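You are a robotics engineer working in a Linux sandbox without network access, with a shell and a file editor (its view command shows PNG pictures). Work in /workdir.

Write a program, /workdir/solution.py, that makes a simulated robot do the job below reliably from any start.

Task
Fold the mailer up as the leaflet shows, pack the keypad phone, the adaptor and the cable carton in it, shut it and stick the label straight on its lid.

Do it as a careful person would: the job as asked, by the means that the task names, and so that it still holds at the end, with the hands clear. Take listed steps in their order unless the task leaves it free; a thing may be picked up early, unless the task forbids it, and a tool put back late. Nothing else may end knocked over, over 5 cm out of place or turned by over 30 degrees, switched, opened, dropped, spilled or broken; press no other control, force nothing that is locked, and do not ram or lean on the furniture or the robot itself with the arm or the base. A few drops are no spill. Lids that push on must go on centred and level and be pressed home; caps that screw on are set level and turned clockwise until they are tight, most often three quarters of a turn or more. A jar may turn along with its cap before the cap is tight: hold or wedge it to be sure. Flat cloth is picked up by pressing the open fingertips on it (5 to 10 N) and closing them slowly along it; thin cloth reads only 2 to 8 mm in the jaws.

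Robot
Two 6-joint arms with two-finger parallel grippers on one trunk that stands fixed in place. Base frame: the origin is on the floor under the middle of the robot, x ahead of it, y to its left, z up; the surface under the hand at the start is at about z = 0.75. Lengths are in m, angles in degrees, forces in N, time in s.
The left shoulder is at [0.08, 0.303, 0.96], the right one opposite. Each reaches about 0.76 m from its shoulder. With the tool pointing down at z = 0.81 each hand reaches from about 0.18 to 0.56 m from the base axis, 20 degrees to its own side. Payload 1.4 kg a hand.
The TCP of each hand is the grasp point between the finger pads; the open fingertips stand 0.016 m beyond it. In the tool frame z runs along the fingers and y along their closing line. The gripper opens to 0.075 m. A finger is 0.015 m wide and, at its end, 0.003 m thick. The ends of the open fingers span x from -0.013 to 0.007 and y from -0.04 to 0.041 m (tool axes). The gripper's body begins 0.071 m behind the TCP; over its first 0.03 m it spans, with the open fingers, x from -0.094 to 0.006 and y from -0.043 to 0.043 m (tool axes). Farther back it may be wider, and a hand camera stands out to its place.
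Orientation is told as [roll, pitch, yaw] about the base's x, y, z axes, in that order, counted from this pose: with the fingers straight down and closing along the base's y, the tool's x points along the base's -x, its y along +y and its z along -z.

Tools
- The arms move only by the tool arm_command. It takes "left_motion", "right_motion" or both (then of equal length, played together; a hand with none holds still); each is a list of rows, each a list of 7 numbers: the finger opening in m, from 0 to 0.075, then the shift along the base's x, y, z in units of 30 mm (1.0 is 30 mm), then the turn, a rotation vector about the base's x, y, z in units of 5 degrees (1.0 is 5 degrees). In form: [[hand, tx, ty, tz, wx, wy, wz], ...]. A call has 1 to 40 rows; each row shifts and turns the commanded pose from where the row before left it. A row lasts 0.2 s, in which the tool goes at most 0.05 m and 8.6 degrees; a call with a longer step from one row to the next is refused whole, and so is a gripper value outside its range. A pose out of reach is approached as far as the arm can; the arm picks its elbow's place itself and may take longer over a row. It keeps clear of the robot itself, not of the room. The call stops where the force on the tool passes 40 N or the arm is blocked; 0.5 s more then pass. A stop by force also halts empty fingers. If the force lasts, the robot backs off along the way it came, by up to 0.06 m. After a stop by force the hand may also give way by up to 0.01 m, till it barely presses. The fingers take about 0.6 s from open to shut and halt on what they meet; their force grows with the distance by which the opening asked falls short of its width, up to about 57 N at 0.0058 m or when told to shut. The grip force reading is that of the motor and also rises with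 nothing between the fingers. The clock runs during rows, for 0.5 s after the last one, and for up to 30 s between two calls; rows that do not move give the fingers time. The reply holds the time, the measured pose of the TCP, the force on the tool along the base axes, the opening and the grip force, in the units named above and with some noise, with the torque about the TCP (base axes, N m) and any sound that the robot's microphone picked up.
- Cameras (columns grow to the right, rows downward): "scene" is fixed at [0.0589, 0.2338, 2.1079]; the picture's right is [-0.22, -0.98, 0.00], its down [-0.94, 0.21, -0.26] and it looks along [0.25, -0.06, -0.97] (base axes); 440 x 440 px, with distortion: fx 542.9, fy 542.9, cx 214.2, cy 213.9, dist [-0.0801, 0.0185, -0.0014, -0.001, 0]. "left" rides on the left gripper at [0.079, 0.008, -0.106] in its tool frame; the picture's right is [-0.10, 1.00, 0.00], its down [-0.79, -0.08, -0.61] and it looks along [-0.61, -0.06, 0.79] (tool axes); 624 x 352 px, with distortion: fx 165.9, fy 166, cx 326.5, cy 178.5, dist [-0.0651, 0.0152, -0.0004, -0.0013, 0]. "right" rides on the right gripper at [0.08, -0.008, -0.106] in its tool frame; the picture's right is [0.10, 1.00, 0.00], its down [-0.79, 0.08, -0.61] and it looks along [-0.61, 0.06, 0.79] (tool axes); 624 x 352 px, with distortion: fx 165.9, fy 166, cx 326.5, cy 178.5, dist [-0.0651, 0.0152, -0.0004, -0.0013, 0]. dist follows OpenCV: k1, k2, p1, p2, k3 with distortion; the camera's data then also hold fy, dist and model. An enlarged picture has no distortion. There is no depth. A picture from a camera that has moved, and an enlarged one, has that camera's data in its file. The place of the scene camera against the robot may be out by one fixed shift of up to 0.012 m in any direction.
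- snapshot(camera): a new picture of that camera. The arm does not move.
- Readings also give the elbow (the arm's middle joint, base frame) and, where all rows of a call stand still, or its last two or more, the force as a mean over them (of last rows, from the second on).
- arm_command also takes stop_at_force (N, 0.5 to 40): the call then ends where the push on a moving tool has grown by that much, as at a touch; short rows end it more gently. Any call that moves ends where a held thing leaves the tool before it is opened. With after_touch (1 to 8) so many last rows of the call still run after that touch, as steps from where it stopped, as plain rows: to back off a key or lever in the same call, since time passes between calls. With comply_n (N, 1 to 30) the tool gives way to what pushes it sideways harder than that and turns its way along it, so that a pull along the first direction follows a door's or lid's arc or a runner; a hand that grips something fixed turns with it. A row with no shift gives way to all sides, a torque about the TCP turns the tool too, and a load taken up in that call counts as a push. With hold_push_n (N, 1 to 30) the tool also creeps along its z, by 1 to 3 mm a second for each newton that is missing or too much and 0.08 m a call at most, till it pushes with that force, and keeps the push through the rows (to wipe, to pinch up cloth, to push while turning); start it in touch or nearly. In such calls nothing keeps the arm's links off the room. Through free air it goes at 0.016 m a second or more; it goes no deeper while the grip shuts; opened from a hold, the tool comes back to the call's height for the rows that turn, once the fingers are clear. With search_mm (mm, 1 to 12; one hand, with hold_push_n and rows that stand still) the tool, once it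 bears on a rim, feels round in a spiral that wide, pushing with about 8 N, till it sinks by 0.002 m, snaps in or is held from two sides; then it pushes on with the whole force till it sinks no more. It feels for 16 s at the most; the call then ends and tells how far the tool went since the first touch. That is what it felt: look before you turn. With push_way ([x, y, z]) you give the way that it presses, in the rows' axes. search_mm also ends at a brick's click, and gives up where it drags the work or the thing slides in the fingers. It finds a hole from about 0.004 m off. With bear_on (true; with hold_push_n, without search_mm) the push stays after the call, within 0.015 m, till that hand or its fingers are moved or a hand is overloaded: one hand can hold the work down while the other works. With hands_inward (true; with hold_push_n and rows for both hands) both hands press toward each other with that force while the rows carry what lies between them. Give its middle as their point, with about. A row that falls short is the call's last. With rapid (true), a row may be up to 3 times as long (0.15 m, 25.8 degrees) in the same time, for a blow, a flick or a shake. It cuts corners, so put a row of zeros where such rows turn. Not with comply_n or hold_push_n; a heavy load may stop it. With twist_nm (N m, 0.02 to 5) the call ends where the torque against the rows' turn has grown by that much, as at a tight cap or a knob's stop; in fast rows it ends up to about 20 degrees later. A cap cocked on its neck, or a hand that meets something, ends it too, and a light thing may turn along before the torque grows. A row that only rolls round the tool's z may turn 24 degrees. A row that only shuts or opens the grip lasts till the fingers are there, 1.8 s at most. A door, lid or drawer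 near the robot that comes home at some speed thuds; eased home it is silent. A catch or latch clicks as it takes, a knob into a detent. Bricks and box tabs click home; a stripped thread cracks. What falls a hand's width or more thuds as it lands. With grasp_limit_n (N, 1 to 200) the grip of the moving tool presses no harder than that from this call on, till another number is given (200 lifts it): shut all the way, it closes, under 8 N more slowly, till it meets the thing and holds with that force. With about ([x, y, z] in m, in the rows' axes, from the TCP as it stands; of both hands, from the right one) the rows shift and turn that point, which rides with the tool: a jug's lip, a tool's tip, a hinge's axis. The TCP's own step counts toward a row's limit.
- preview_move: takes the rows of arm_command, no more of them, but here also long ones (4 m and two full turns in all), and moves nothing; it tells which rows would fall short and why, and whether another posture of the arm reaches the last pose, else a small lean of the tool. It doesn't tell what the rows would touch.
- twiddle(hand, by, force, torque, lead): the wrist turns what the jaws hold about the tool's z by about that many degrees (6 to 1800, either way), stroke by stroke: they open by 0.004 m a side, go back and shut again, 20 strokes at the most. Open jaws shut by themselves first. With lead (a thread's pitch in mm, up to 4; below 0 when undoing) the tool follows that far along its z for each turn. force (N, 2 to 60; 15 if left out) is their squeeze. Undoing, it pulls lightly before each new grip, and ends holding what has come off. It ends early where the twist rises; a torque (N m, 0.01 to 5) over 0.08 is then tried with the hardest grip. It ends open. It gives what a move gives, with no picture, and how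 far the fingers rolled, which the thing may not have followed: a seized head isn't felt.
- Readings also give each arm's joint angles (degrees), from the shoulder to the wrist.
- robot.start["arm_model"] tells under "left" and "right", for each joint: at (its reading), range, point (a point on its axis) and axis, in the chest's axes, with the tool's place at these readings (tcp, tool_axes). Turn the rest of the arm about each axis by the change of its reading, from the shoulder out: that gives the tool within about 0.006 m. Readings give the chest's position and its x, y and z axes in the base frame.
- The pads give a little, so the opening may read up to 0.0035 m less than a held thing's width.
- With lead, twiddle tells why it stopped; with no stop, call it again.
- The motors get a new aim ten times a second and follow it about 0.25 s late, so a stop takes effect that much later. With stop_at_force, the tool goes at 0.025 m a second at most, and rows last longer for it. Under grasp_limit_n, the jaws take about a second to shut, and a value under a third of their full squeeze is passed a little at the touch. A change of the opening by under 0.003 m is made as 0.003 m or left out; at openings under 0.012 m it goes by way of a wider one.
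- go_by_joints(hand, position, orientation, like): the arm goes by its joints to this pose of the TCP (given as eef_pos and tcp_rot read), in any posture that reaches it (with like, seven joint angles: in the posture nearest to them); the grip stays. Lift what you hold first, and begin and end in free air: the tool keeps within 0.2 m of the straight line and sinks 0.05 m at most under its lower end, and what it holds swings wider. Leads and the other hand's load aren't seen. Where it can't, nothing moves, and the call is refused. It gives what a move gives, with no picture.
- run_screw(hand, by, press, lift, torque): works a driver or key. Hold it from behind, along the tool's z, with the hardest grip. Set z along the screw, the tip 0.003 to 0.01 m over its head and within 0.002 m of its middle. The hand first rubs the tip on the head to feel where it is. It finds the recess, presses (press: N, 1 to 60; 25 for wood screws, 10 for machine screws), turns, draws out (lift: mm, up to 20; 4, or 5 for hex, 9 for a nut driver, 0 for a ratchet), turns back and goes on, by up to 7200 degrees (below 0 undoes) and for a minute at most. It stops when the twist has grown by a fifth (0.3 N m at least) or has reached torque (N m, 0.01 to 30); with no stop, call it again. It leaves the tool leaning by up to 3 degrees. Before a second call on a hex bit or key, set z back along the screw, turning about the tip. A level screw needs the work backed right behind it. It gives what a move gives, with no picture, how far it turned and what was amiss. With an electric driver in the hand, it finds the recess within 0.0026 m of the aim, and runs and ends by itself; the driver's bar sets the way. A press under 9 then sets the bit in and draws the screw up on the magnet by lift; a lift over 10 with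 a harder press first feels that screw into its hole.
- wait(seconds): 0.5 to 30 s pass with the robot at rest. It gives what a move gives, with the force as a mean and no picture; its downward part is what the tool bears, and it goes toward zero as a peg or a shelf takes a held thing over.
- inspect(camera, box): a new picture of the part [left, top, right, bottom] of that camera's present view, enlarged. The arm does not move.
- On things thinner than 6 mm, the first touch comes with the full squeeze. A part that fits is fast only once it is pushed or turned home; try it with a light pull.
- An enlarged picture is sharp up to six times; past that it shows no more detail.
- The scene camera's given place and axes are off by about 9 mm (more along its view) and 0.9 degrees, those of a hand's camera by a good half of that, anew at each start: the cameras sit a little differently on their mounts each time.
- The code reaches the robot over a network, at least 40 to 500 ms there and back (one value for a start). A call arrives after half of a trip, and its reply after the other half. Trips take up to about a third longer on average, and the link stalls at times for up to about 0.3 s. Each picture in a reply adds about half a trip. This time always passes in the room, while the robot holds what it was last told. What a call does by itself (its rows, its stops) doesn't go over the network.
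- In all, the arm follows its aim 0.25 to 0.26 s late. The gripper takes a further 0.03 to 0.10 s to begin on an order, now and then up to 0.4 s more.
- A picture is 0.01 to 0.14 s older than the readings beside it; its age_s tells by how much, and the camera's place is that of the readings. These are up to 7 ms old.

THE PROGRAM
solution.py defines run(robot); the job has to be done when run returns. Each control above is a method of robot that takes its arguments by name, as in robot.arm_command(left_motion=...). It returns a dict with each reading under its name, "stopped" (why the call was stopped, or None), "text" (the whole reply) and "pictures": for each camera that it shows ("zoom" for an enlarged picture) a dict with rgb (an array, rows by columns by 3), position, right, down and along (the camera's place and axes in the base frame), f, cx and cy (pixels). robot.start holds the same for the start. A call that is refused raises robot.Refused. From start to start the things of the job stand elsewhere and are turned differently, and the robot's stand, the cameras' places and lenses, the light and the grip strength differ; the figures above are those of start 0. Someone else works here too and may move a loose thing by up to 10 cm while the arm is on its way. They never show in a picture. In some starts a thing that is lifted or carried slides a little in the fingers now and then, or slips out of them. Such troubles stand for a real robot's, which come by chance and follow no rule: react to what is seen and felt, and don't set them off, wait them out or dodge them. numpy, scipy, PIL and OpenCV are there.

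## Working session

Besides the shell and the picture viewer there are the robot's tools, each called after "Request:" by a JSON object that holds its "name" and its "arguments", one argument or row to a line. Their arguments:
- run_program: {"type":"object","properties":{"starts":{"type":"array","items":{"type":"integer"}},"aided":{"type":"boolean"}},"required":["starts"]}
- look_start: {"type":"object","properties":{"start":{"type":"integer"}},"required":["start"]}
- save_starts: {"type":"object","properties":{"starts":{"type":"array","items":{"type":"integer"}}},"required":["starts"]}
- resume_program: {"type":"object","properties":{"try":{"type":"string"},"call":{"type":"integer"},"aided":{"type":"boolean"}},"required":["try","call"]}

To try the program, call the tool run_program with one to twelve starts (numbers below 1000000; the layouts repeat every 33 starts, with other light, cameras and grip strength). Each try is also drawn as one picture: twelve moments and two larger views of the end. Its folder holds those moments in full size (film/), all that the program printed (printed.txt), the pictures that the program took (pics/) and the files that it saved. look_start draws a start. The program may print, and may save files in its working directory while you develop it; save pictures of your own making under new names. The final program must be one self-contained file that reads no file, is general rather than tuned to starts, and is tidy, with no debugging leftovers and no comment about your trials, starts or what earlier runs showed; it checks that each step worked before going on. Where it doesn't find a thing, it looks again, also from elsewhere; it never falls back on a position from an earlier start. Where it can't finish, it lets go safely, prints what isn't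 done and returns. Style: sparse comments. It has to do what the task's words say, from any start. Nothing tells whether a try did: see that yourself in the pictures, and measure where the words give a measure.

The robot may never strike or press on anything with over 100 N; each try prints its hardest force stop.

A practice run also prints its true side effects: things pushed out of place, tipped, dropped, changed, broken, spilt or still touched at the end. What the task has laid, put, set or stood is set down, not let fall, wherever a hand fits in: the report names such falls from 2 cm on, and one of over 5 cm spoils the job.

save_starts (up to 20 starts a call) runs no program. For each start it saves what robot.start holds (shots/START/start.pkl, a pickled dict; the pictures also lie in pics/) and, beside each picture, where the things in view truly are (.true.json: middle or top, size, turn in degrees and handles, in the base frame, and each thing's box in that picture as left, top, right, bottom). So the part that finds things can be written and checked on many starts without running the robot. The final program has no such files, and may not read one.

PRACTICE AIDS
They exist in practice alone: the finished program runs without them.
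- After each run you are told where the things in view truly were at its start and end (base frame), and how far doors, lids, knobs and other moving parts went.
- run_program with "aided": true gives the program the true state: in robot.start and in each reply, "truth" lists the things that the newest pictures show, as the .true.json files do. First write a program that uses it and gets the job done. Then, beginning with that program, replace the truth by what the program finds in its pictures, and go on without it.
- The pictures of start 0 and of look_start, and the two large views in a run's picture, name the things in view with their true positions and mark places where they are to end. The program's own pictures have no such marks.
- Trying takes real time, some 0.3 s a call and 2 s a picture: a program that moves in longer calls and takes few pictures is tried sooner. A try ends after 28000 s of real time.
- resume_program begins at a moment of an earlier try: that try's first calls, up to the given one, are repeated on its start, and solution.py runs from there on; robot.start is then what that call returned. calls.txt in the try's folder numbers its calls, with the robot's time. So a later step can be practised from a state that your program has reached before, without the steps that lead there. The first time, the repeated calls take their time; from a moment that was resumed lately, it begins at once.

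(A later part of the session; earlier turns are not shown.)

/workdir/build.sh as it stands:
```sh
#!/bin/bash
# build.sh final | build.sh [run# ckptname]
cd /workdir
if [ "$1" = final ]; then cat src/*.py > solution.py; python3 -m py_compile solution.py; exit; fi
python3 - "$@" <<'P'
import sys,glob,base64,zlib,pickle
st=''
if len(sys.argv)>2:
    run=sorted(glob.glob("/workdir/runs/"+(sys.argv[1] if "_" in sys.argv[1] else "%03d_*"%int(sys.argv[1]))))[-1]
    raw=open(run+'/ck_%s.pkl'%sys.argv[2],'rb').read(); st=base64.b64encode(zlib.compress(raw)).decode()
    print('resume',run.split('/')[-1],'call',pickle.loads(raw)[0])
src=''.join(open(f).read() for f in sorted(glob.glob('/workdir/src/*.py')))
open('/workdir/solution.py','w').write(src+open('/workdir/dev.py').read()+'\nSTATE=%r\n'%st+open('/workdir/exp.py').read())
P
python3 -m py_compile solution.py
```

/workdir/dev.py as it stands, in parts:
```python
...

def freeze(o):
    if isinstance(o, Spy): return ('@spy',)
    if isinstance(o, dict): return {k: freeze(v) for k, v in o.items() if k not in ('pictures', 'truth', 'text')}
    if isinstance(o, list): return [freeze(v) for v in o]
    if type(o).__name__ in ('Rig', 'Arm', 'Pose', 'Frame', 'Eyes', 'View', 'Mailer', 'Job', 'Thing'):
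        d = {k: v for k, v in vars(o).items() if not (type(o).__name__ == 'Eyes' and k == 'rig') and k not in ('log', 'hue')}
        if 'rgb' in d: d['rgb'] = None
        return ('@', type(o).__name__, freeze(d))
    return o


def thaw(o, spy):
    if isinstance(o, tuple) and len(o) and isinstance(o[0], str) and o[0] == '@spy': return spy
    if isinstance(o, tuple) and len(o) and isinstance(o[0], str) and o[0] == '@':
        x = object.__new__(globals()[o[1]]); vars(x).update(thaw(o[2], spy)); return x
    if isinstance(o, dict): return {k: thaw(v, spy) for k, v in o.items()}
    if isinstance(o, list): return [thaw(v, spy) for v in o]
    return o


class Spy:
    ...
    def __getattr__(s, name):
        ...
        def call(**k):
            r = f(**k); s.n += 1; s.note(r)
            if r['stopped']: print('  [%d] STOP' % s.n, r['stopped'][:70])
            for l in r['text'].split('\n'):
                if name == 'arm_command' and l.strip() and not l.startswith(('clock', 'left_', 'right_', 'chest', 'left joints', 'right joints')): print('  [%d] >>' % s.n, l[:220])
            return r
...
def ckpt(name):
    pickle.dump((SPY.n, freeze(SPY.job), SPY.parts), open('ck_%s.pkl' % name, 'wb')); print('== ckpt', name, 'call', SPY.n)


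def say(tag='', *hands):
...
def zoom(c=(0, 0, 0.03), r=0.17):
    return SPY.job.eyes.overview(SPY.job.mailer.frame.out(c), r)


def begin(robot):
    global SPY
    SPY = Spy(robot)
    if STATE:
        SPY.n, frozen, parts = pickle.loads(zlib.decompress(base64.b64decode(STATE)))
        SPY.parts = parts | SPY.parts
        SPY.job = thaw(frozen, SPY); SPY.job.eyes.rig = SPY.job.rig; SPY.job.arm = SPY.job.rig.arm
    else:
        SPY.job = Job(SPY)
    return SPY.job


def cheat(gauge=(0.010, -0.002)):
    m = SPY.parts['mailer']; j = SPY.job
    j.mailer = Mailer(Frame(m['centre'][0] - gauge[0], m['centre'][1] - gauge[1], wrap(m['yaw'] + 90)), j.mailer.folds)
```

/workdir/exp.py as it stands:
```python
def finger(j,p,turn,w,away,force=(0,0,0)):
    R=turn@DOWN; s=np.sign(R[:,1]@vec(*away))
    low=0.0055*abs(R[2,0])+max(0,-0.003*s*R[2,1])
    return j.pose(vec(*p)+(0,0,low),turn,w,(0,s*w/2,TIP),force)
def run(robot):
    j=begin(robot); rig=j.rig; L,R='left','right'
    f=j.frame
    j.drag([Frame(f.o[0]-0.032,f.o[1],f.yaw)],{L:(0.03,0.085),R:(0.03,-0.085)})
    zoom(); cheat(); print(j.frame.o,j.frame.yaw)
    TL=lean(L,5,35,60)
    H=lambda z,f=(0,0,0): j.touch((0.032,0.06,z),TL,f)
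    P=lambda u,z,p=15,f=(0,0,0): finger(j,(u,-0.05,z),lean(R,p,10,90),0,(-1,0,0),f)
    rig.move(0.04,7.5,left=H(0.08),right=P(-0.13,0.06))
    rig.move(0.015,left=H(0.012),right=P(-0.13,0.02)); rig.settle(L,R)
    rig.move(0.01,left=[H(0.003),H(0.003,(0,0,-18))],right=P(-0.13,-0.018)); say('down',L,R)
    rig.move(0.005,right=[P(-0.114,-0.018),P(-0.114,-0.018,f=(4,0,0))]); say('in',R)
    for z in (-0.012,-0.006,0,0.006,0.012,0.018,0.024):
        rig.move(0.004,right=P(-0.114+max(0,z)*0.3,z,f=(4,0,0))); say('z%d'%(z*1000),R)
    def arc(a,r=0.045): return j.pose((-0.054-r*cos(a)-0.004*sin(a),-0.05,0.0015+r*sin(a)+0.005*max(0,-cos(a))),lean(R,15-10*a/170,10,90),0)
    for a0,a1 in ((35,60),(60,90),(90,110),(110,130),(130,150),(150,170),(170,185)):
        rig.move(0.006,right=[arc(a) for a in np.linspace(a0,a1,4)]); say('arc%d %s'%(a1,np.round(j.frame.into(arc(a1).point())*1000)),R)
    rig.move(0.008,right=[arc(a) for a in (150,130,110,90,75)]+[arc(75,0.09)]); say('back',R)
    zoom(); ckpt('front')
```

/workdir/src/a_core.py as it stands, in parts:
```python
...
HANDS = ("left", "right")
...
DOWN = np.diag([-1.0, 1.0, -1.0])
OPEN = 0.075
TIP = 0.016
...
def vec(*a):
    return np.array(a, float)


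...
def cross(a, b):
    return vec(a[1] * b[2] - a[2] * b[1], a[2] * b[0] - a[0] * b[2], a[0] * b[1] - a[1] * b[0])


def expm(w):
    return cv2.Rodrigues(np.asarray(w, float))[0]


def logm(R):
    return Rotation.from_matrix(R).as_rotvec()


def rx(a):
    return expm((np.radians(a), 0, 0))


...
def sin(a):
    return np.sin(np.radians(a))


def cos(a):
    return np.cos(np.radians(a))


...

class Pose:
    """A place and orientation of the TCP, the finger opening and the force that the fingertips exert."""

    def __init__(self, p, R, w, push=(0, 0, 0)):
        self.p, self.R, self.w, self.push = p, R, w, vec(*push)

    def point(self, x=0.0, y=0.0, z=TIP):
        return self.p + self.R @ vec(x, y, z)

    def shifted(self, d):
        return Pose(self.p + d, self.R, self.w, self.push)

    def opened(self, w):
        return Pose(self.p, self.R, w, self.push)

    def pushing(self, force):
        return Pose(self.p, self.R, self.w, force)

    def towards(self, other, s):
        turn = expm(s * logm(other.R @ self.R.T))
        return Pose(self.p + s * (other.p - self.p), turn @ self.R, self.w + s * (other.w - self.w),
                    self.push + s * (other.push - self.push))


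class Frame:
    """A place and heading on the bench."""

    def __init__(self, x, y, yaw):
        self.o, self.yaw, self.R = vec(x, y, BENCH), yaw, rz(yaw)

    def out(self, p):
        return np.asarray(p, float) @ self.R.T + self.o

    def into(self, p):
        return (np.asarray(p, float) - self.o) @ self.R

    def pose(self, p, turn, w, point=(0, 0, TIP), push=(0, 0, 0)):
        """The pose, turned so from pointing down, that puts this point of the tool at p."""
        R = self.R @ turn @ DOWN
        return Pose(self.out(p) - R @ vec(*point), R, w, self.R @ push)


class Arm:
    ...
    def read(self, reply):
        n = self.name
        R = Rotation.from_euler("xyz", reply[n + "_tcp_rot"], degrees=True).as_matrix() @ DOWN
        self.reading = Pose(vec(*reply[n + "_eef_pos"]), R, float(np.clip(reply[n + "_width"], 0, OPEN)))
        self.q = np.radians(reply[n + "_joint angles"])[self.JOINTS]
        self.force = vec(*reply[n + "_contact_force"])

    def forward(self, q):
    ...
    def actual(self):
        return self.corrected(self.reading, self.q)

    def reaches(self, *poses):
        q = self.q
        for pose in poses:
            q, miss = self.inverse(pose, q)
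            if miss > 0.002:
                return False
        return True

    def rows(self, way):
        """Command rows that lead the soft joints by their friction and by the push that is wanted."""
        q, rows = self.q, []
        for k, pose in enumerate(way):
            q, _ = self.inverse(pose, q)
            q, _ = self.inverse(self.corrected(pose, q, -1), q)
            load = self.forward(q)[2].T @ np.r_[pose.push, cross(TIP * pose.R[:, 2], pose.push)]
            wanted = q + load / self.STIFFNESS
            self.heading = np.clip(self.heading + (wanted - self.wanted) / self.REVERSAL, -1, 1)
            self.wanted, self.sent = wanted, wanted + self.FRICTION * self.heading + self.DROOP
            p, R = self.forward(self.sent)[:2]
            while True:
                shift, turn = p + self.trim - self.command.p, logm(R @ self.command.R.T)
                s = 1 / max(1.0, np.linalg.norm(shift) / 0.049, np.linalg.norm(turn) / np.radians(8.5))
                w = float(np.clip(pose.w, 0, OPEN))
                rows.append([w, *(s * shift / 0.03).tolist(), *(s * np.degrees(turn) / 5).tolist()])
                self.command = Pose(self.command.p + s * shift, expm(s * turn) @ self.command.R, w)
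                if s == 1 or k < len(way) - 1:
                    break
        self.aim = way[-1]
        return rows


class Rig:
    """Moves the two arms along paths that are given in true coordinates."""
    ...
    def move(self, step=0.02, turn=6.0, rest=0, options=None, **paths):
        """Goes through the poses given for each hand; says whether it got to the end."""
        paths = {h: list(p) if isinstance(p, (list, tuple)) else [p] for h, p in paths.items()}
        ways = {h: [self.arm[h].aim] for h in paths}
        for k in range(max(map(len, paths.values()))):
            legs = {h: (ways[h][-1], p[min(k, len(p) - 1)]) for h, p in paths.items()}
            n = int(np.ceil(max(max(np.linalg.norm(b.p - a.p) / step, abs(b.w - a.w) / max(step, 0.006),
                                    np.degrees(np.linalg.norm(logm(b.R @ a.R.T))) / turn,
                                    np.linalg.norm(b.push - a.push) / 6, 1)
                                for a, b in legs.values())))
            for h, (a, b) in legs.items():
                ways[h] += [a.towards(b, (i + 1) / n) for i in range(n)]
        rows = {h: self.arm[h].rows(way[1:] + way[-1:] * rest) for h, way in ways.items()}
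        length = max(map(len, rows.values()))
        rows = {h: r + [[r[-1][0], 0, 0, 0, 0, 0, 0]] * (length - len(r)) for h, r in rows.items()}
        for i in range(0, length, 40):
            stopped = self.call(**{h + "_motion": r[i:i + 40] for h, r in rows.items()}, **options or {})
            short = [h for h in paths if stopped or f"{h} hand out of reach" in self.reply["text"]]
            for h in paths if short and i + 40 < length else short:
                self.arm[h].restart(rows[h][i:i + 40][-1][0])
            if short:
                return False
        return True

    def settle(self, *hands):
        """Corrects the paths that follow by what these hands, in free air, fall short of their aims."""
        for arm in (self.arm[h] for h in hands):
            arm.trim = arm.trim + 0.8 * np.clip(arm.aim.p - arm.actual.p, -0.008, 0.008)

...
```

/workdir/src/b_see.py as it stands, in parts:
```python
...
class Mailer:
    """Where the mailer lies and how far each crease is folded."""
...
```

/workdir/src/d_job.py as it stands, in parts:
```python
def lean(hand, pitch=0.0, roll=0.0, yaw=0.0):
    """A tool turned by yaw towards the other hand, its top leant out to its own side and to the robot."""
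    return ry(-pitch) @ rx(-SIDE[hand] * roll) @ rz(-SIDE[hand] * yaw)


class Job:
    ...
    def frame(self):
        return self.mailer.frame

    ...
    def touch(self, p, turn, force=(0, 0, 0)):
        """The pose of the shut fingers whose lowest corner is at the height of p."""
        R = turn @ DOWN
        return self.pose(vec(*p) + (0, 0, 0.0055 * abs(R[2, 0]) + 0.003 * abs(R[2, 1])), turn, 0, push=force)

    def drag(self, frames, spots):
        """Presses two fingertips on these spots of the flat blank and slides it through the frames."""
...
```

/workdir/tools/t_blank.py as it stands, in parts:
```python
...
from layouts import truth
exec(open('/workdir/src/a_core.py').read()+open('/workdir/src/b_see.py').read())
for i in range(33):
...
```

```bash
cd /workdir
python3 - <<'P'
s=open('exp.py').read()
s=s[:s.index('def run')]+'''def run(robot):
    j=begin(robot); rig=j.rig; L,R='left','right'
    f=j.frame
    j.drag([Frame(f.o[0]-0.042,f.o[1],f.yaw)],{L:(0.03,0.085),R:(0.03,-0.085)})
    zoom(); cheat(); print(j.frame.o,j.frame.yaw); ckpt('over')
    TL=lean(L,5,35,60)
    H=lambda z,f=(0,0,0): j.touch((0.036,0.07,z),TL,f)
    P=lambda u,z,p=30,f=(0,0,0): finger(j,(u,-0.05,z),lean(R,p,10,90),OPEN,(-1,0,0),f)
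    rig.move(0.04,7.5,left=H(0.08),right=P(-0.125,0.06))
    rig.move(0.015,left=H(0.012),right=P(-0.125,0.02)); rig.settle(L,R)
    rig.move(0.01,left=[H(0.003),H(0.003,(0,0,-22))],right=P(-0.122,-0.02)); say('down',L,R)
    rig.move(0.005,right=[P(-0.104,-0.02),P(-0.104,-0.02,f=(2,0,0))]); say('in',R)
    for z in (-0.012,-0.004,0.004,0.012,0.02):
        rig.move(0.004,right=P(-0.104+(z+0.02)*0.2,z,f=(2,0,0))); say('z%d'%(z*1000),R)
    def arc(a,r=0.045): return finger(j,(-0.054-r*cos(a)-0.0015*sin(a),-0.05,0.0015+r*sin(a)-0.0015*cos(a)),lean(R,30-20*a/170,10,90),OPEN,(-1,0,0))
    def lag(a): return np.round((j.arm[R].actual.p-arc(a).p)@j.frame.R*1000,1)
    for a0,a1 in ((30,45),(45,60),(60,90),(90,110),(110,130),(130,150),(150,170),(170,180)):
        rig.move(0.006,right=[arc(a) for a in np.linspace(a0,a1,4)]); say('arc%d %s'%(a1,lag(a1)),R)
    for a0,a1 in ((180,150),(150,120),(120,90),(90,60)):
        rig.move(0.006,right=[arc(a) for a in np.linspace(a0,a1,4)]); say('arc%d %s'%(a1,lag(a1)),R)
    rig.move(0.008,right=[arc(60).shifted((0,0,0.06))]); say('back',R)
    zoom(); ckpt('front')
'''
open('exp.py','w').write(s)
P
./build.sh 24 cal
```

```text
resume 024_start22 call 63
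```

Request:
{"name": "resume_program", "arguments": {
  "try": "024_start22",
  "call": 63,
  "aided": true
}}

```text
start 22: the program ran to its end; ended at 150 s after 28 calls; force stops 0; side effects: mp box is still touched; picture: runs/032_start22/film.png
truly, at the start (base frame, m): mailer middle [0.383, -0.005, 0.751], turned -96.0 degrees; keypad phone middle [0.407, 0.303, 0.758], turned 165.0 degrees; mailer inside top [0.387, -0.005, 0.753], turned -96.0 degrees; adaptor middle [0.557, 0.204, 0.761], turned -84.0 degrees; cable carton middle [0.68, 0.129, 0.759], turned 166.0 degrees; label middle [0.544, -0.313, 0.825], turned -106.0 degrees; mailer right front ear middle [0.287, -0.111, 0.751], turned to -0.0 degrees (shut 90.0, open 0.0); mailer right outer wall middle [0.369, -0.132, 0.751], turned to -0.0 degrees (shut 90.0, open 0.0); mailer right wall top middle [0.365, -0.166, 0.751], turned to 0.0 degrees (shut 90.0, open 0.0); mailer front wall middle [0.299, 0.005, 0.751], turned to -0.0 degrees (shut 90.0, open 0.0); mailer right inner wall middle [0.361, -0.2, 0.751], turned to 0.0 degrees (shut 90.0, open 0.0); mailer right back ear middle [0.454, -0.13, 0.751], turned to 0.0 degrees (shut 90.0, open 0.0); mailer back wall middle [0.468, -0.014, 0.751], turned to -0.0 degrees (shut 90.0, open 0.0); mailer left front ear middle [0.313, 0.12, 0.751], turned to -0.0 degrees (shut 90.0, open 0.0); mailer left wall top middle [0.401, 0.157, 0.751], turned to 0.0 degrees (shut 90.0, open 0.0); mailer left inner wall middle [0.405, 0.191, 0.751], turned to 0.0 degrees (shut 90.0, open 0.0)
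truly, at the end (base frame, m): mailer middle [0.386, -0.008, 0.751], turned -91.0 degrees; keypad phone middle [0.407, 0.303, 0.758], turned 165.0 degrees; mailer inside top [0.39, -0.008, 0.753], turned -91.0 degrees; adaptor middle [0.557, 0.204, 0.761], turned -84.0 degrees; cable carton middle [0.68, 0.129, 0.759], turned 166.0 degrees; label middle [0.544, -0.313, 0.825], turned -106.0 degrees; mailer left outer wall middle [0.387, 0.12, 0.752], turned to 0.5 degrees (shut 90.0, open 0.0); mailer left back ear middle [0.471, 0.108, 0.752], turned to 0.1 degrees (shut 90.0, open 0.0); mailer left wall top middle [0.388, 0.155, 0.752], turned to -0.0 degrees (shut 90.0, open 0.0); mailer back wall middle [0.472, -0.009, 0.752], turned to 0.2 degrees (shut 90.0, open 0.0); mailer left inner wall middle [0.388, 0.189, 0.752], turned to -0.0 degrees (shut 90.0, open 0.0); mailer left front ear middle [0.303, 0.109, 0.752], turned to 0.0 degrees (shut 90.0, open 0.0); mailer left lid wing middle [0.557, 0.098, 0.752], turned to 0.0 degrees (shut 90.0, open 0.0); mailer front wall middle [0.301, -0.007, 0.752], turned to -0.0 degrees (shut 90.0, open 0.0); mailer right front ear middle [0.301, -0.123, 0.752], turned to 0.0 degrees (shut 90.0, open 0.0); mailer lid middle [0.555, -0.009, 0.752], turned to -0.2 degrees (shut 90.0, open 0.0)
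truly, parts that move: mailer right front ear turns from 90 (shut) to 0 (open) degrees: -0 at the start, -0 to -0 on the way, 0 at the end; mailer right outer wall turns from 90 (shut) to 0 (open) degrees: -0 at the start, -0 to 0.1 on the way, 0 at the end; mailer right wall top turns from 90 (shut) to 0 (open) degrees: 0 at the start, 0 to 0 on the way, -0 at the end; mailer front wall turns from 90 (shut) to 0 (open) degrees: -0 at the start, -0 to 12.6 on the way, -0 at the end; mailer right inner wall turns from 90 (shut) to 0 (open) degrees: 0 at the start, 0 to 0 on the way, 0 at the end; mailer right back ear turns from 90 (shut) to 0 (open) degrees: 0 at the start, 0 to 0.1 on the way, 0 at the end; mailer back wall turns from 90 (shut) to 0 (open) degrees: -0 at the start, -0 to 2.1 on the way, 0.2 at the end; mailer left front ear turns from 90 (shut) to 0 (open) degrees: -0 at the start, -0 to -0 on the way, 0 at the end
[ 0.371 -0.002  0.75 ] -4.0
== ckpt over call 68
71 down L[29 74 -5] F[-1 2 27] w0 R[-90 -52 1] F[-1 0 1] w75 m[10 -1 1] 0 
72 in R[-71 -49 3] F[-4 -1 0] w75 m[10 -1 1] 0 
73 z-12 R[-71 -49 8] F[-1 1 -3] w75 m[10 -1 1] 0 fw=5
74 z-4 R[-69 -51 15] F[-1 0 -5] w75 m[11 -2 2] 1 fw=10
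75 z4 R[-69 -55 21] F[-2 -1 -5] w75 m[12 -3 2] 2 fw=12
76 z12 R[-68 -56 27] F[-3 1 -4] w75 m[13 -4 3] 2 t1 bw=2 fw=12
77 z20 R[-68 -59 34] F[-2 0 -4] w75 m[15 -4 3] 3 t2 bw=2 fw=13
78 arc45 [-0. 0.4 1.3] R[-53 -50 51] F[-1 0 -1] w75 m[15 -5 1] 3 
79 arc60 [-1. 0.5 1. ] R[-44 -49 57] F[-1 -1 -1] w75 m[15 -5 1] 3 
80 arc90 [0.5 -0. 1.1] R[-20 -50 62] F[-2 -2 0] w75 m[15 -5 1] 3 
81 arc110 [-0.4 1. 2. ] R[-5 -49 59] F[-1 -1 0] w75 m[15 -5 1] 3 
82 arc130 [-0.6 1.2 1.2] R[10 -49 49] F[-2 -1 1] w75 m[15 -5 1] 3 
83 arc150 [0.2 1.5 0.7] R[21 -49 36] F[-1 0 1] w75 m[15 -5 1] 3 
84 arc170 [0.1 1.2 2. ] R[27 -49 21] F[-2 -1 0] w75 m[15 -5 1] 3 
85 arc180 [1.2 1.7 2.6] R[29 -48 13] F[-2 -1 1] w75 m[15 -5 1] 3 
86 arc150 [0.9 0.4 -0.8] R[22 -50 34] F[1 1 0] w75 m[15 -5 1] 3 
87 arc120 [-0.5 -0.1 -1. ] R[3 -50 52] F[2 2 0] w75 m[15 -5 1] 3 
88 arc90 [-0.2 0. 0.9] R[-20 -50 62] F[1 3 -1] w75 m[15 -5 1] 3 
89 arc60 [0.1 -0.1 0.6] R[-43 -50 57] F[0 1 -1] w75 m[15 -5 1] 3 
90 back R[-44 -49 117] F[1 2 -2] w75 m[15 -5 1] 3 
== ckpt front call 91
```

```bash
cd /workdir && python3 - <<'P'
s=open('exp.py').read()
a=s.index("    f=j.frame\n"); b=s.index("    TL=")
s=s[:a]+s[b:]
s=s.replace("TL=lean(L,5,35,60)","TL=lean(L,-5,40,60)").replace("(0.036,0.07,z)","(0.005,0.04,z)").replace("(0,0,-22)","(0,0,-24)").replace("lean(R,p,10,90)","lean(R,p,20,90)").replace(",10,90),OPEN",",20,90),OPEN")
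s=s.replace("((30,45),(45,60),(60,90),(90,110),(110,130),(130,150),(150,170),(170,180))","((30,45),(45,60),(60,75),(75,90),(90,110),(110,130))").replace("((180,150),(150,120),(120,90),(90,60))","((130,110),(110,90),(90,75),(75,60),(60,45))")
open('exp.py','w').write(s)
P
./build.sh 32 over
```

```text
resume 032_start22 call 68
```

Request:
{"name": "resume_program", "arguments": {
  "try": "032_start22",
  "call": 68,
  "aided": true
}}

```text
start 22: the program ran to its end; ended at 146 s after 22 calls; force stops 0; side effects: mp box is still touched; picture: runs/033_start22/film.png
truly, at the start (base frame, m): mailer middle [0.383, -0.005, 0.751], turned -96.0 degrees; keypad phone middle [0.407, 0.303, 0.758], turned 165.0 degrees; mailer inside top [0.387, -0.005, 0.753], turned -96.0 degrees; adaptor middle [0.557, 0.204, 0.761], turned -84.0 degrees; cable carton middle [0.68, 0.129, 0.759], turned 166.0 degrees; label middle [0.544, -0.313, 0.825], turned -106.0 degrees; mailer right front ear middle [0.287, -0.111, 0.751], turned to -0.0 degrees (shut 90.0, open 0.0); mailer right outer wall middle [0.369, -0.132, 0.751], turned to -0.0 degrees (shut 90.0, open 0.0); mailer right wall top middle [0.365, -0.166, 0.751], turned to 0.0 degrees (shut 90.0, open 0.0); mailer front wall middle [0.299, 0.005, 0.751], turned to -0.0 degrees (shut 90.0, open 0.0); mailer right inner wall middle [0.361, -0.2, 0.751], turned to 0.0 degrees (shut 90.0, open 0.0); mailer right back ear middle [0.454, -0.13, 0.751], turned to 0.0 degrees (shut 90.0, open 0.0); mailer back wall middle [0.468, -0.014, 0.751], turned to -0.0 degrees (shut 90.0, open 0.0); mailer left front ear middle [0.313, 0.12, 0.751], turned to -0.0 degrees (shut 90.0, open 0.0); mailer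 left wall top middle [0.401, 0.157, 0.751], turned to 0.0 degrees (shut 90.0, open 0.0); mailer left inner wall middle [0.405, 0.191, 0.751], turned to 0.0 degrees (shut 90.0, open 0.0)
truly, at the end (base frame, m): mailer middle [0.381, -0.004, 0.751], turned -93.0 degrees; keypad phone middle [0.407, 0.303, 0.758], turned 165.0 degrees; mailer inside top [0.385, -0.005, 0.753], turned -93.0 degrees; adaptor middle [0.557, 0.204, 0.761], turned -84.0 degrees; cable carton middle [0.68, 0.129, 0.759], turned 166.0 degrees; label middle [0.544, -0.313, 0.825], turned -106.0 degrees; mailer left outer wall middle [0.389, 0.123, 0.751], turned to 0.0 degrees (shut 90.0, open 0.0); mailer back wall middle [0.467, -0.01, 0.752], turned to 0.0 degrees (shut 90.0, open 0.0); mailer front wall middle [0.303, 0.0, 0.771], turned to 39.3 degrees (shut 90.0, open 0.0); mailer left back ear middle [0.472, 0.107, 0.752], turned to 0.1 degrees (shut 90.0, open 0.0); mailer left front ear middle [0.311, 0.116, 0.771], turned to 0.0 degrees (shut 90.0, open 0.0); mailer left wall top middle [0.391, 0.158, 0.752], turned to -0.0 degrees (shut 90.0, open 0.0); mailer right front ear middle [0.297, -0.116, 0.771], turned to 0.0 degrees (shut 90.0, open 0.0); mailer left inner wall middle [0.393, 0.192, 0.752], turned to -0.0 degrees (shut 90.0, open 0.0); mailer right outer wall middle [0.374, -0.132, 0.752], turned to 0.1 degrees (shut 90.0, open 0.0); mailer lid middle [0.551, -0.015, 0.752], turned to -0.0 degrees (shut 90.0, open 0.0)
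truly, parts that move: mailer right front ear turns from 90 (shut) to 0 (open) degrees: -0 at the start, -0 to -0 on the way, 0 at the end; mailer right outer wall turns from 90 (shut) to 0 (open) degrees: -0 at the start, -0 to 0.1 on the way, 0.1 at the end; mailer right wall top turns from 90 (shut) to 0 (open) degrees: 0 at the start, 0 to 0 on the way, 0 at the end; mailer front wall turns from 90 (shut) to 0 (open) degrees: -0 at the start, -0 to 76.4 on the way, 39.3 at the end; mailer right inner wall turns from 90 (shut) to 0 (open) degrees: 0 at the start, 0 to 0 on the way, 0 at the end; mailer right back ear turns from 90 (shut) to 0 (open) degrees: 0 at the start, 0 to 0.1 on the way, 0.1 at the end; mailer back wall turns from 90 (shut) to 0 (open) degrees: -0 at the start, -0 to -0 on the way, 0 at the end; mailer left front ear turns from 90 (shut) to 0 (open) degrees: -0 at the start, -0 to -0 on the way, 0 at the end
71 down L[0 45 -2] F[1 -1 27] w0 R[-90 -51 1] F[-1 0 1] w75 m[10 -1 1] 0 
72 in R[-71 -46 4] F[-3 1 -3] w75 m[10 -1 1] 0 
73 z-12 R[-71 -46 10] F[-1 0 -4] w75 m[10 -1 1] 0 fw=6
74 z-4 R[-70 -46 16] F[-3 1 -5] w75 m[10 -1 1] 0 fw=11
75 z4 R[-71 -48 20] F[-1 1 -5] w75 m[10 -1 1] 0 fw=14
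76 z12 R[-68 -48 29] F[-1 1 -7] w75 m[10 -1 1] 0 fw=22
77 z20 R[-68 -50 36] F[-2 -1 -4] w75 m[10 -1 1] 0 fw=27
78 arc45 [-15.4 -2. -12.2] R[-69 -52 38] F[-3 0 -4] w75 m[10 -1 1] 0 fw=28
79 arc60 [-19.8 -2.1 -12.8] R[-64 -52 44] F[-3 1 -4] w75 m[10 -1 1] 0 fw=36
80 arc75 [-25.6 -2.4 -13.2] R[-59 -53 47] F[-6 -2 -1] w75 m[10 -1 1] 0 fw=43
81 arc90 [-33.8 -2.6 -14. ] R[-56 -53 47] F[-7 -1 1] w75 m[10 -1 1] 0 fw=47
82 arc110 [-45.5 -2.9 -11.7] R[-53 -53 46] F[-9 1 3] w75 m[10 -1 1] 0 fw=50
83 arc130 [-41. -3.4 -7.5] R[-34 -54 41] F[-6 -2 4] w75 m[10 -1 1] 1 fw=68
84 arc110 [-18.1 -2.4 -11.5] R[-24 -53 46] F[-1 2 -3] w75 m[10 -1 1] 1 fw=76
85 arc90 [-9.2 -2.7 -10.5] R[-30 -53 51] F[0 2 -1] w75 m[10 -1 1] 1 fw=71
86 arc75 [-7. -3.3 -6. ] R[-40 -54 55] F[0 0 -1] w75 m[10 -1 1] 1 fw=64
87 arc60 [-4.6 -3.1 -3.8] R[-48 -53 53] F[0 1 -1] w75 m[10 -1 1] 1 fw=56
88 arc45 [-3.5 -2.7 -3.4] R[-57 -53 47] F[1 -1 -1] w75 m[10 -1 1] 1 fw=46
89 back R[-42 -46 118] F[0 -1 -2] w75 m[10 -1 1] 1 fw=39
== ckpt front call 90
```

```bash
cd /workdir
python3 - <<'P'
s=open('src/a_core.py').read()
a=s.index('class Pose:'); b=s.index('class Frame:')
s=s[:a]+'''class Pose:
    """A place and orientation of the TCP, the finger opening, and the force and moment that the hand exerts."""

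    def __init__(self, p, R, w, load=(0,) * 6):
        self.p, self.R, self.w, self.load = p, R, w, vec(*load)

    def point(self, x=0.0, y=0.0, z=TIP):
        return self.p + self.R @ vec(x, y, z)

    def shifted(self, d):
        return Pose(self.p + d, self.R, self.w, self.load)

    def opened(self, w):
        return Pose(self.p, self.R, w, self.load)

    def pushing(self, force, point=(0, 0, TIP)):
        return Pose(self.p, self.R, self.w, self.load + np.r_[force, cross(self.R @ vec(*point), force)])

    def towards(self, other, s):
        turn = expm(s * logm(other.R @ self.R.T))
        return Pose(self.p + s * (other.p - self.p), turn @ self.R, self.w + s * (other.w - self.w),
                    self.load + s * (other.load - self.load))


'''+s[b:]
s=s.replace("return Pose(self.out(p) - R @ vec(*point), R, w, self.R @ push)","return Pose(self.out(p) - R @ vec(*point), R, w).pushing(self.R @ push, point)")
s=s.replace("""            load = self.forward(q)[2].T @ np.r_[pose.push, cross(TIP * pose.R[:, 2], pose.push)]
            wanted = q + load / self.STIFFNESS""","""            wanted = q + self.forward(q)[2].T @ pose.load / self.STIFFNESS""")
s=s.replace("np.linalg.norm(b.push - a.push) / 6","np.linalg.norm(b.load - a.load) / 6")
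open('src/a_core.py','w').write(s)
s=open('dev.py').read()
s=s.replace("vars(x).update(thaw(o[2], spy)); return x","vars(x).update(thaw(o[2], spy))\n        if o[1] == 'Pose' and 'push' in vars(x): x.load = np.r_[x.push, cross(TIP * x.R[:, 2], x.push)]\n        return x")
open('dev.py','w').write(s)
P
cat > exp.py <<'E'
def run(robot):
    j=begin(robot); rig=j.rig; L,R='left','right'
    v=-0.04
    def P(a,w=OPEN,far=0,near=0,z=0,cmd=None):
        p=j.pose((-0.0455,v,0.003+z),lean(R,2.3-a,0,90),w,(0,-w/2,TIP),(0,0,-far)).pushing((0,0,-near),(0,w/2,TIP))
        return p if cmd is None else p.opened(cmd)
    print([j.arm[R].reaches(P(a)) for a in (20,30,40,50)])
    rig.move(0.04,7.5,right=P(0,z=0.06))
    rig.move(0.015,right=P(0,z=0.01)); rig.settle(R); say('over',R)
    rig.move(0.01,right=[P(0),P(0,far=20,near=6)]); say('down',R)
    rig.move(1,right=P(0,0.072,20,6,cmd=0),rest=8,options=dict(grasp_limit_n=9)); say('shut %.1f'%rig.reply['right_grasp_force'],R)
    w=j.arm[R].reading.w
    for a,n in ((0,0),(4,-1.5),(8,-3),(12,-4),(17,-4),(24,-3),(32,-2)):
        rig.move(1,2,right=P(a,w,22,n,cmd=0)); say('a%d %.1f'%(a,rig.reply['right_grasp_force']),R)
    rig.move(1,right=P(32,w,22,0,cmd=OPEN),rest=3,options=dict(grasp_limit_n=200)); say('open',R)
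    rig.move(0.02,right=[P(32),P(20,z=0.05)]); say('up',R)
    ckpt('pried')
E
./build.sh 24 cal
```

```text
resume 024_start22 call 63
```

Request:
{"name": "resume_program", "arguments": {
  "try": "024_start22",
  "call": 63,
  "aided": true
}}

```text
start 22: the program ran to its end; ended at 118 s after 13 calls; force stops 1, the hardest at 40 N; side effects: none; picture: runs/034_start22/film.png
truly, at the start (base frame, m): mailer middle [0.383, -0.005, 0.751], turned -96.0 degrees; keypad phone middle [0.407, 0.303, 0.758], turned 165.0 degrees; mailer inside top [0.387, -0.005, 0.753], turned -96.0 degrees; adaptor middle [0.557, 0.204, 0.761], turned -84.0 degrees; cable carton middle [0.68, 0.129, 0.759], turned 166.0 degrees; label middle [0.544, -0.313, 0.825], turned -106.0 degrees; mailer right front ear middle [0.287, -0.111, 0.751], turned to -0.0 degrees (shut 90.0, open 0.0); mailer right outer wall middle [0.369, -0.132, 0.751], turned to -0.0 degrees (shut 90.0, open 0.0); mailer right wall top middle [0.365, -0.166, 0.751], turned to 0.0 degrees (shut 90.0, open 0.0); mailer front wall middle [0.299, 0.005, 0.751], turned to -0.0 degrees (shut 90.0, open 0.0); mailer right inner wall middle [0.361, -0.2, 0.751], turned to 0.0 degrees (shut 90.0, open 0.0); mailer right back ear middle [0.454, -0.13, 0.751], turned to 0.0 degrees (shut 90.0, open 0.0); mailer back wall middle [0.468, -0.014, 0.751], turned to -0.0 degrees (shut 90.0, open 0.0); mailer left front ear middle [0.313, 0.12, 0.751], turned to -0.0 degrees (shut 90.0, open 0.0); mailer left wall top middle [0.401, 0.157, 0.751], turned to 0.0 degrees (shut 90.0, open 0.0); mailer left inner wall middle [0.405, 0.191, 0.751], turned to 0.0 degrees (shut 90.0, open 0.0)
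truly, at the end (base frame, m): mailer middle [0.412, -0.004, 0.752], turned -94.0 degrees; keypad phone middle [0.407, 0.303, 0.758], turned 165.0 degrees; mailer inside top [0.416, -0.005, 0.753], turned -94.0 degrees; adaptor middle [0.557, 0.204, 0.761], turned -84.0 degrees; cable carton middle [0.68, 0.129, 0.759], turned 166.0 degrees; label middle [0.544, -0.313, 0.825], turned -106.0 degrees; mailer front wall middle [0.328, 0.001, 0.758], turned to 11.7 degrees (shut 90.0, open 0.0); mailer right front ear middle [0.321, -0.115, 0.758], turned to 0.0 degrees (shut 90.0, open 0.0); mailer right outer wall middle [0.403, -0.132, 0.752], turned to 0.3 degrees (shut 90.0, open 0.0); mailer left front ear middle [0.337, 0.117, 0.758], turned to 0.0 degrees (shut 90.0, open 0.0); mailer back wall middle [0.498, -0.01, 0.752], turned to -0.1 degrees (shut 90.0, open 0.0); mailer right inner wall middle [0.399, -0.2, 0.752], turned to 0.0 degrees (shut 90.0, open 0.0); mailer right back ear middle [0.488, -0.126, 0.752], turned to 0.1 degrees (shut 90.0, open 0.0); mailer left outer wall middle [0.421, 0.123, 0.752], turned to 0.1 degrees (shut 90.0, open 0.0); mailer left wall top middle [0.423, 0.158, 0.752], turned to -0.0 degrees (shut 90.0, open 0.0); mailer left back ear middle [0.504, 0.106, 0.752], turned to 0.1 degrees (shut 90.0, open 0.0)
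truly, parts that move: mailer right front ear turns from 90 (shut) to 0 (open) degrees: -0 at the start, -0 to -0 on the way, 0 at the end; mailer right outer wall turns from 90 (shut) to 0 (open) degrees: -0 at the start, -0 to 0.3 on the way, 0.3 at the end; mailer right wall top turns from 90 (shut) to 0 (open) degrees: 0 at the start, 0 to 0 on the way, 0 at the end; mailer front wall turns from 90 (shut) to 0 (open) degrees: -0 at the start, -0 to 32.6 on the way, 11.7 at the end; mailer right inner wall turns from 90 (shut) to 0 (open) degrees: 0 at the start, 0 to 0 on the way, 0 at the end; mailer right back ear turns from 90 (shut) to 0 (open) degrees: 0 at the start, 0 to 0.1 on the way, 0.1 at the end; mailer back wall turns from 90 (shut) to 0 (open) degrees: -0 at the start, -0.1 to -0 on the way, -0.1 at the end; mailer left front ear turns from 90 (shut) to 0 (open) degrees: -0 at the start, -0 to -0 on the way, 0 at the end
[True, True, False, False]
65 over R[-83 -39 12] F[0 0 2] w75 m[10 -2 2] -0 
66 down R[-89 -43 -6] F[1 1 30] w75 m[10 -2 1] -0 
  [67] STOP stopped in row 1 (right hand): the force on the tool passed its limit 
  [67] >> stops so far: 1, the hardest at 40 N
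  [67] >> stopped in row 1 (right hand): the force on the tool passed its limit at 40 N (the readings are from after the stop); the commanded pose is now the measured one
67 shut 0.1 R[-84 -41 3] F[1 0 3] w72 m[9 -2 2] -0 
  [68] >> stops so far: 1, the hardest at 40 N
68 a0 9.7 R[-89 -45 -6] F[0 1 29] w68 m[8 -2 1] -0 
  [69] >> stops so far: 1, the hardest at 40 N
69 a4 9.0 R[-87 -43 0] F[-2 1 26] w68 m[8 -2 1] -0 fw=4
  [70] >> stops so far: 1, the hardest at 40 N
70 a8 7.6 R[-85 -42 3] F[-3 0 25] w68 m[8 -2 1] -0 fw=8
  [71] >> stops so far: 1, the hardest at 40 N
71 a12 7.1 R[-84 -42 6] F[-3 1 24] w67 m[8 -2 1] -0 fw=13
  [72] >> stops so far: 1, the hardest at 40 N
72 a17 5.4 R[-83 -42 9] F[-1 -1 23] w67 m[8 -2 1] -0 fw=19
  [73] >> stops so far: 1, the hardest at 40 N
73 a24 8.2 R[-81 -41 12] F[0 -1 24] w64 m[8 -2 1] -0 fw=26
  [74] >> stops so far: 1, the hardest at 40 N
74 a32 5.7 R[-79 -41 16] F[0 1 24] w61 m[9 -2 1] -0 fw=33
  [75] >> stops so far: 1, the hardest at 40 N
75 open R[-83 -41 19] F[0 1 28] w74 m[9 -2 2] -0 fw=12
  [76] >> stops so far: 1, the hardest at 40 N
76 up R[-86 -42 55] F[3 3 -1] w75 m[9 -2 2] -0 fw=12
== ckpt pried call 76
```

```bash
cd /workdir
python3 - <<'P'
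s=open('dev.py').read()
s+='''

import sys
QUIET = [False]
_move = Rig.move


def _logged(self, *a, **k):
    ok = _move(self, *a, **k)
    f = sys._getframe(1)
    while f.f_code.co_name in ('nudge', '<lambda>', 'go'): f = f.f_back
    if not QUIET[0] and f.f_code.co_name not in ('park', 'calibrate'):
        say('%s+%d' % (f.f_code.co_name[:9], f.f_lineno - f.f_code.co_firstlineno), *[h for h in HANDS if h in k])
    return ok


Rig.move = _logged
'''
s=s.replace("'left joints', 'right joints'))","'left joints', 'right joints', 'stops so far', 'stopped in'))")
open('dev.py','w').write(s)
P
cat > src/e_fold.py <<'E'


UP = vec(0, 0, 1)


class Folder(Job):
    def finger(self, p, turn, w=0.0, side=(1, 0, 0), depth=0.0, push=(0, 0, 0)):
        """The pose that puts the pad of the finger on that side at p, reaching past it by depth."""
        y = np.sign((turn @ DOWN)[:, 1] @ vec(*side)) * w / 2
        return self.pose(p, turn, w, (0, y, TIP - depth), push)

    def hold(self, hand, u, v, turn, force=20):
        on = self.touch((u, v, Mailer.CARD), turn)
        self.rig.move(0.04, 7.5, **{hand: on.shifted(0.07 * UP)})
        self.rig.move(0.015, **{hand: [on.shifted(0.006 * UP), on, on.pushing(-force * UP)]})

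    def let_go(self, hand):
        aim = self.arm[hand].aim
        free = Pose(aim.p, aim.R, aim.w)
        self.rig.move(0.025, **{hand: [free, free.shifted(0.01 * UP), free.shifted(0.09 * UP)]})

    def pry_front(self):
        """With one finger on the floor and one at the edge, cracks the front crease."""
        def span(angle=0, w=OPEN, far=0, near=0, z=0):
            pose = self.finger((-0.0445, -0.04, Mailer.CARD + z), lean("right", 2.3 - angle, 0, 90), w, push=-far * UP)
            return pose.pushing(-near * UP, (0, w / 2, TIP))

        move = self.rig.move
        move(0.04, 7.5, right=span(z=0.06))
        move(0.015, right=span(z=0.008))
        self.rig.settle("right")
        move(0.01, right=[span(), span(far=16, near=4)])
        move(1, rest=8, options=dict(grasp_limit_n=9), right=span(far=16, near=4).opened(0))
        w = self.arm["right"].reading.w
        move(1, 3, right=[span(a, w, 20, n).opened(0) for a, n in ((0, 0), (8, -3), (16, -4), (24, -3), (35, -2))])
        move(1, rest=2, options=dict(grasp_limit_n=200), right=span(35, w, 12).opened(OPEN))
        move(0.02, right=[span(35), span(25, z=0.04)])

    def on_front(self, angle, pitch, w=OPEN, r=0.05, push=(0, 0, 0)):
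        """The near finger's pad at the front wall's edge or, once the wall is steeper, its tip on the wall."""
        along, back = vec(-cos(angle), 0, sin(angle)), vec(-sin(angle), 0, -cos(angle))
        turn, crease = lean("right", pitch, 25, 90), vec(-0.054, -0.05, 0.0015)
        reach, depth = (0.062, 0.062 - r) if angle < 90 - pitch else (r, 0)
        pose = self.finger(crease + reach * along + 0.0015 * back, turn, w, (-1, 0, 0), push=push)
        return pose.shifted(depth * self.frame.R @ vec(sin(pitch), 0, -cos(pitch)))

    def raise_front(self):
        move = self.rig.move
        low = lambda u, z: self.finger((u, -0.05, z), lean("right", 32, 25, 90), OPEN, (-1, 0, 0))
        move(0.04, 7.5, right=low(-0.125, 0.04))
        self.hold("left", 0.005, 0.06, lean("left", 0, 40, 90))
        move(0.01, right=low(-0.122, 0.014))
        self.rig.settle("right")
        move(0.005, right=[low(-0.119, 0.006), low(-0.107, 0.006)])
        move(0.005, right=[self.on_front(a, 32, push=(1.5, 0, 1.5)) for a in (17, 25, 35)])
        move(0.006, right=[self.on_front(a, 32, push=(1.5, 0, 1)) for a in (45, 57, 60)])

    def pinch_front(self, angle, r=0.034, w=0.0, lift=0.0, roll=0.0):
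        """The pose that holds the front wall at this angle, with the blank rolled about its front crease."""
        tilt = rx(roll)
        p = vec(-0.054, -0.05, 0.0015 + lift) + tilt @ vec(-r * cos(angle), 0, r * sin(angle))
        return self.pose(p, tilt @ lean("right", 90 - angle, 25, 90), w)

    def on_lid(self, angle, v=0.064, r=0.174, below=0.005):
        along, back = vec(cos(angle), 0, sin(angle)), vec(sin(angle), 0, -cos(angle))
        pitch = np.interp(angle, (0, 60), (28, 5))
        return self.pose(vec(0.054, v, 0.0015) + r * along + below * back, lean("left", pitch, 50, 0), 0)

    def raise_back(self):
        move = self.rig.move
        move(0.008, right=[self.on_front(58, 32, r=0.04), self.pinch_front(58, 0.036, 0.016)])
        move(1, rest=3, right=self.pinch_front(58, 0.036))
        self.let_go("left")
        start = self.on_lid(3, 0.1)
        move(0.04, 7.5, left=start.shifted(0.07 * UP))
        move(0.01, right=[self.pinch_front(a, 0.036) for a in (75, 90, 112, 90, 75)])
        move(0.01, right=self.pinch_front(75, 0.036, lift=0.032, roll=10))
        move(0.015, left=start)
        self.rig.settle("left")
        move(0.01, left=self.on_lid(4))
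        move(0.01, right=self.pinch_front(62, 0.036))
        move(1, rest=3, right=self.pinch_front(62, 0.036, 0.03))
        move(0.02, right=self.pinch_front(62, 0.1, 0.03))
        self.hold("right", -0.005, -0.05, lean("right", 15, 35, 90))
        for angles in ((10, 20, 30), (45, 60, 75), (88, 100), (80, 60, 48)):
            move(0.02, left=[self.on_lid(a) for a in angles])
        self.let_go("right")
        self.hold("right", 0, -0.185, lean("right", 10, 20, 90))
        for angles in ((60, 75, 90, 105), (120, 135, 150), (160, 168), (150, 135, 120, 105, 90, 75)):
            move(0.02, left=[self.on_lid(a) for a in angles])
        move(0.03, left=self.on_lid(75, 0.17))
E
sed -i 's/SPY.job = Job(SPY)/SPY.job = Top(SPY)/; s/x = object.__new__(globals()\[o\[1\]\])/x = object.__new__(Top if o[1] == "Job" else globals()[o[1]])/' dev.py
python3 - <<'P'
s=open('/workdir/dev.py').read()
s=s.replace("def freeze(o):","Top = Job\nwhile Top.__subclasses__(): Top = Top.__subclasses__()[0]\n\n\ndef freeze(o):\n    if isinstance(o, Job): return ('@', 'Job', freeze(vars(o)))")
open('/workdir/dev.py','w').write(s)
P
cat > exp.py <<'E'
def run(robot):
    j=begin(robot)
    j.pry_front(); ckpt('pried')
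    j.raise_front(); ckpt('front')
    j.raise_back(); ckpt('back'); zoom((0.03,0,0.08),0.25)
E
./build.sh 24 cal
```

```text
resume 024_start22 call 63
```

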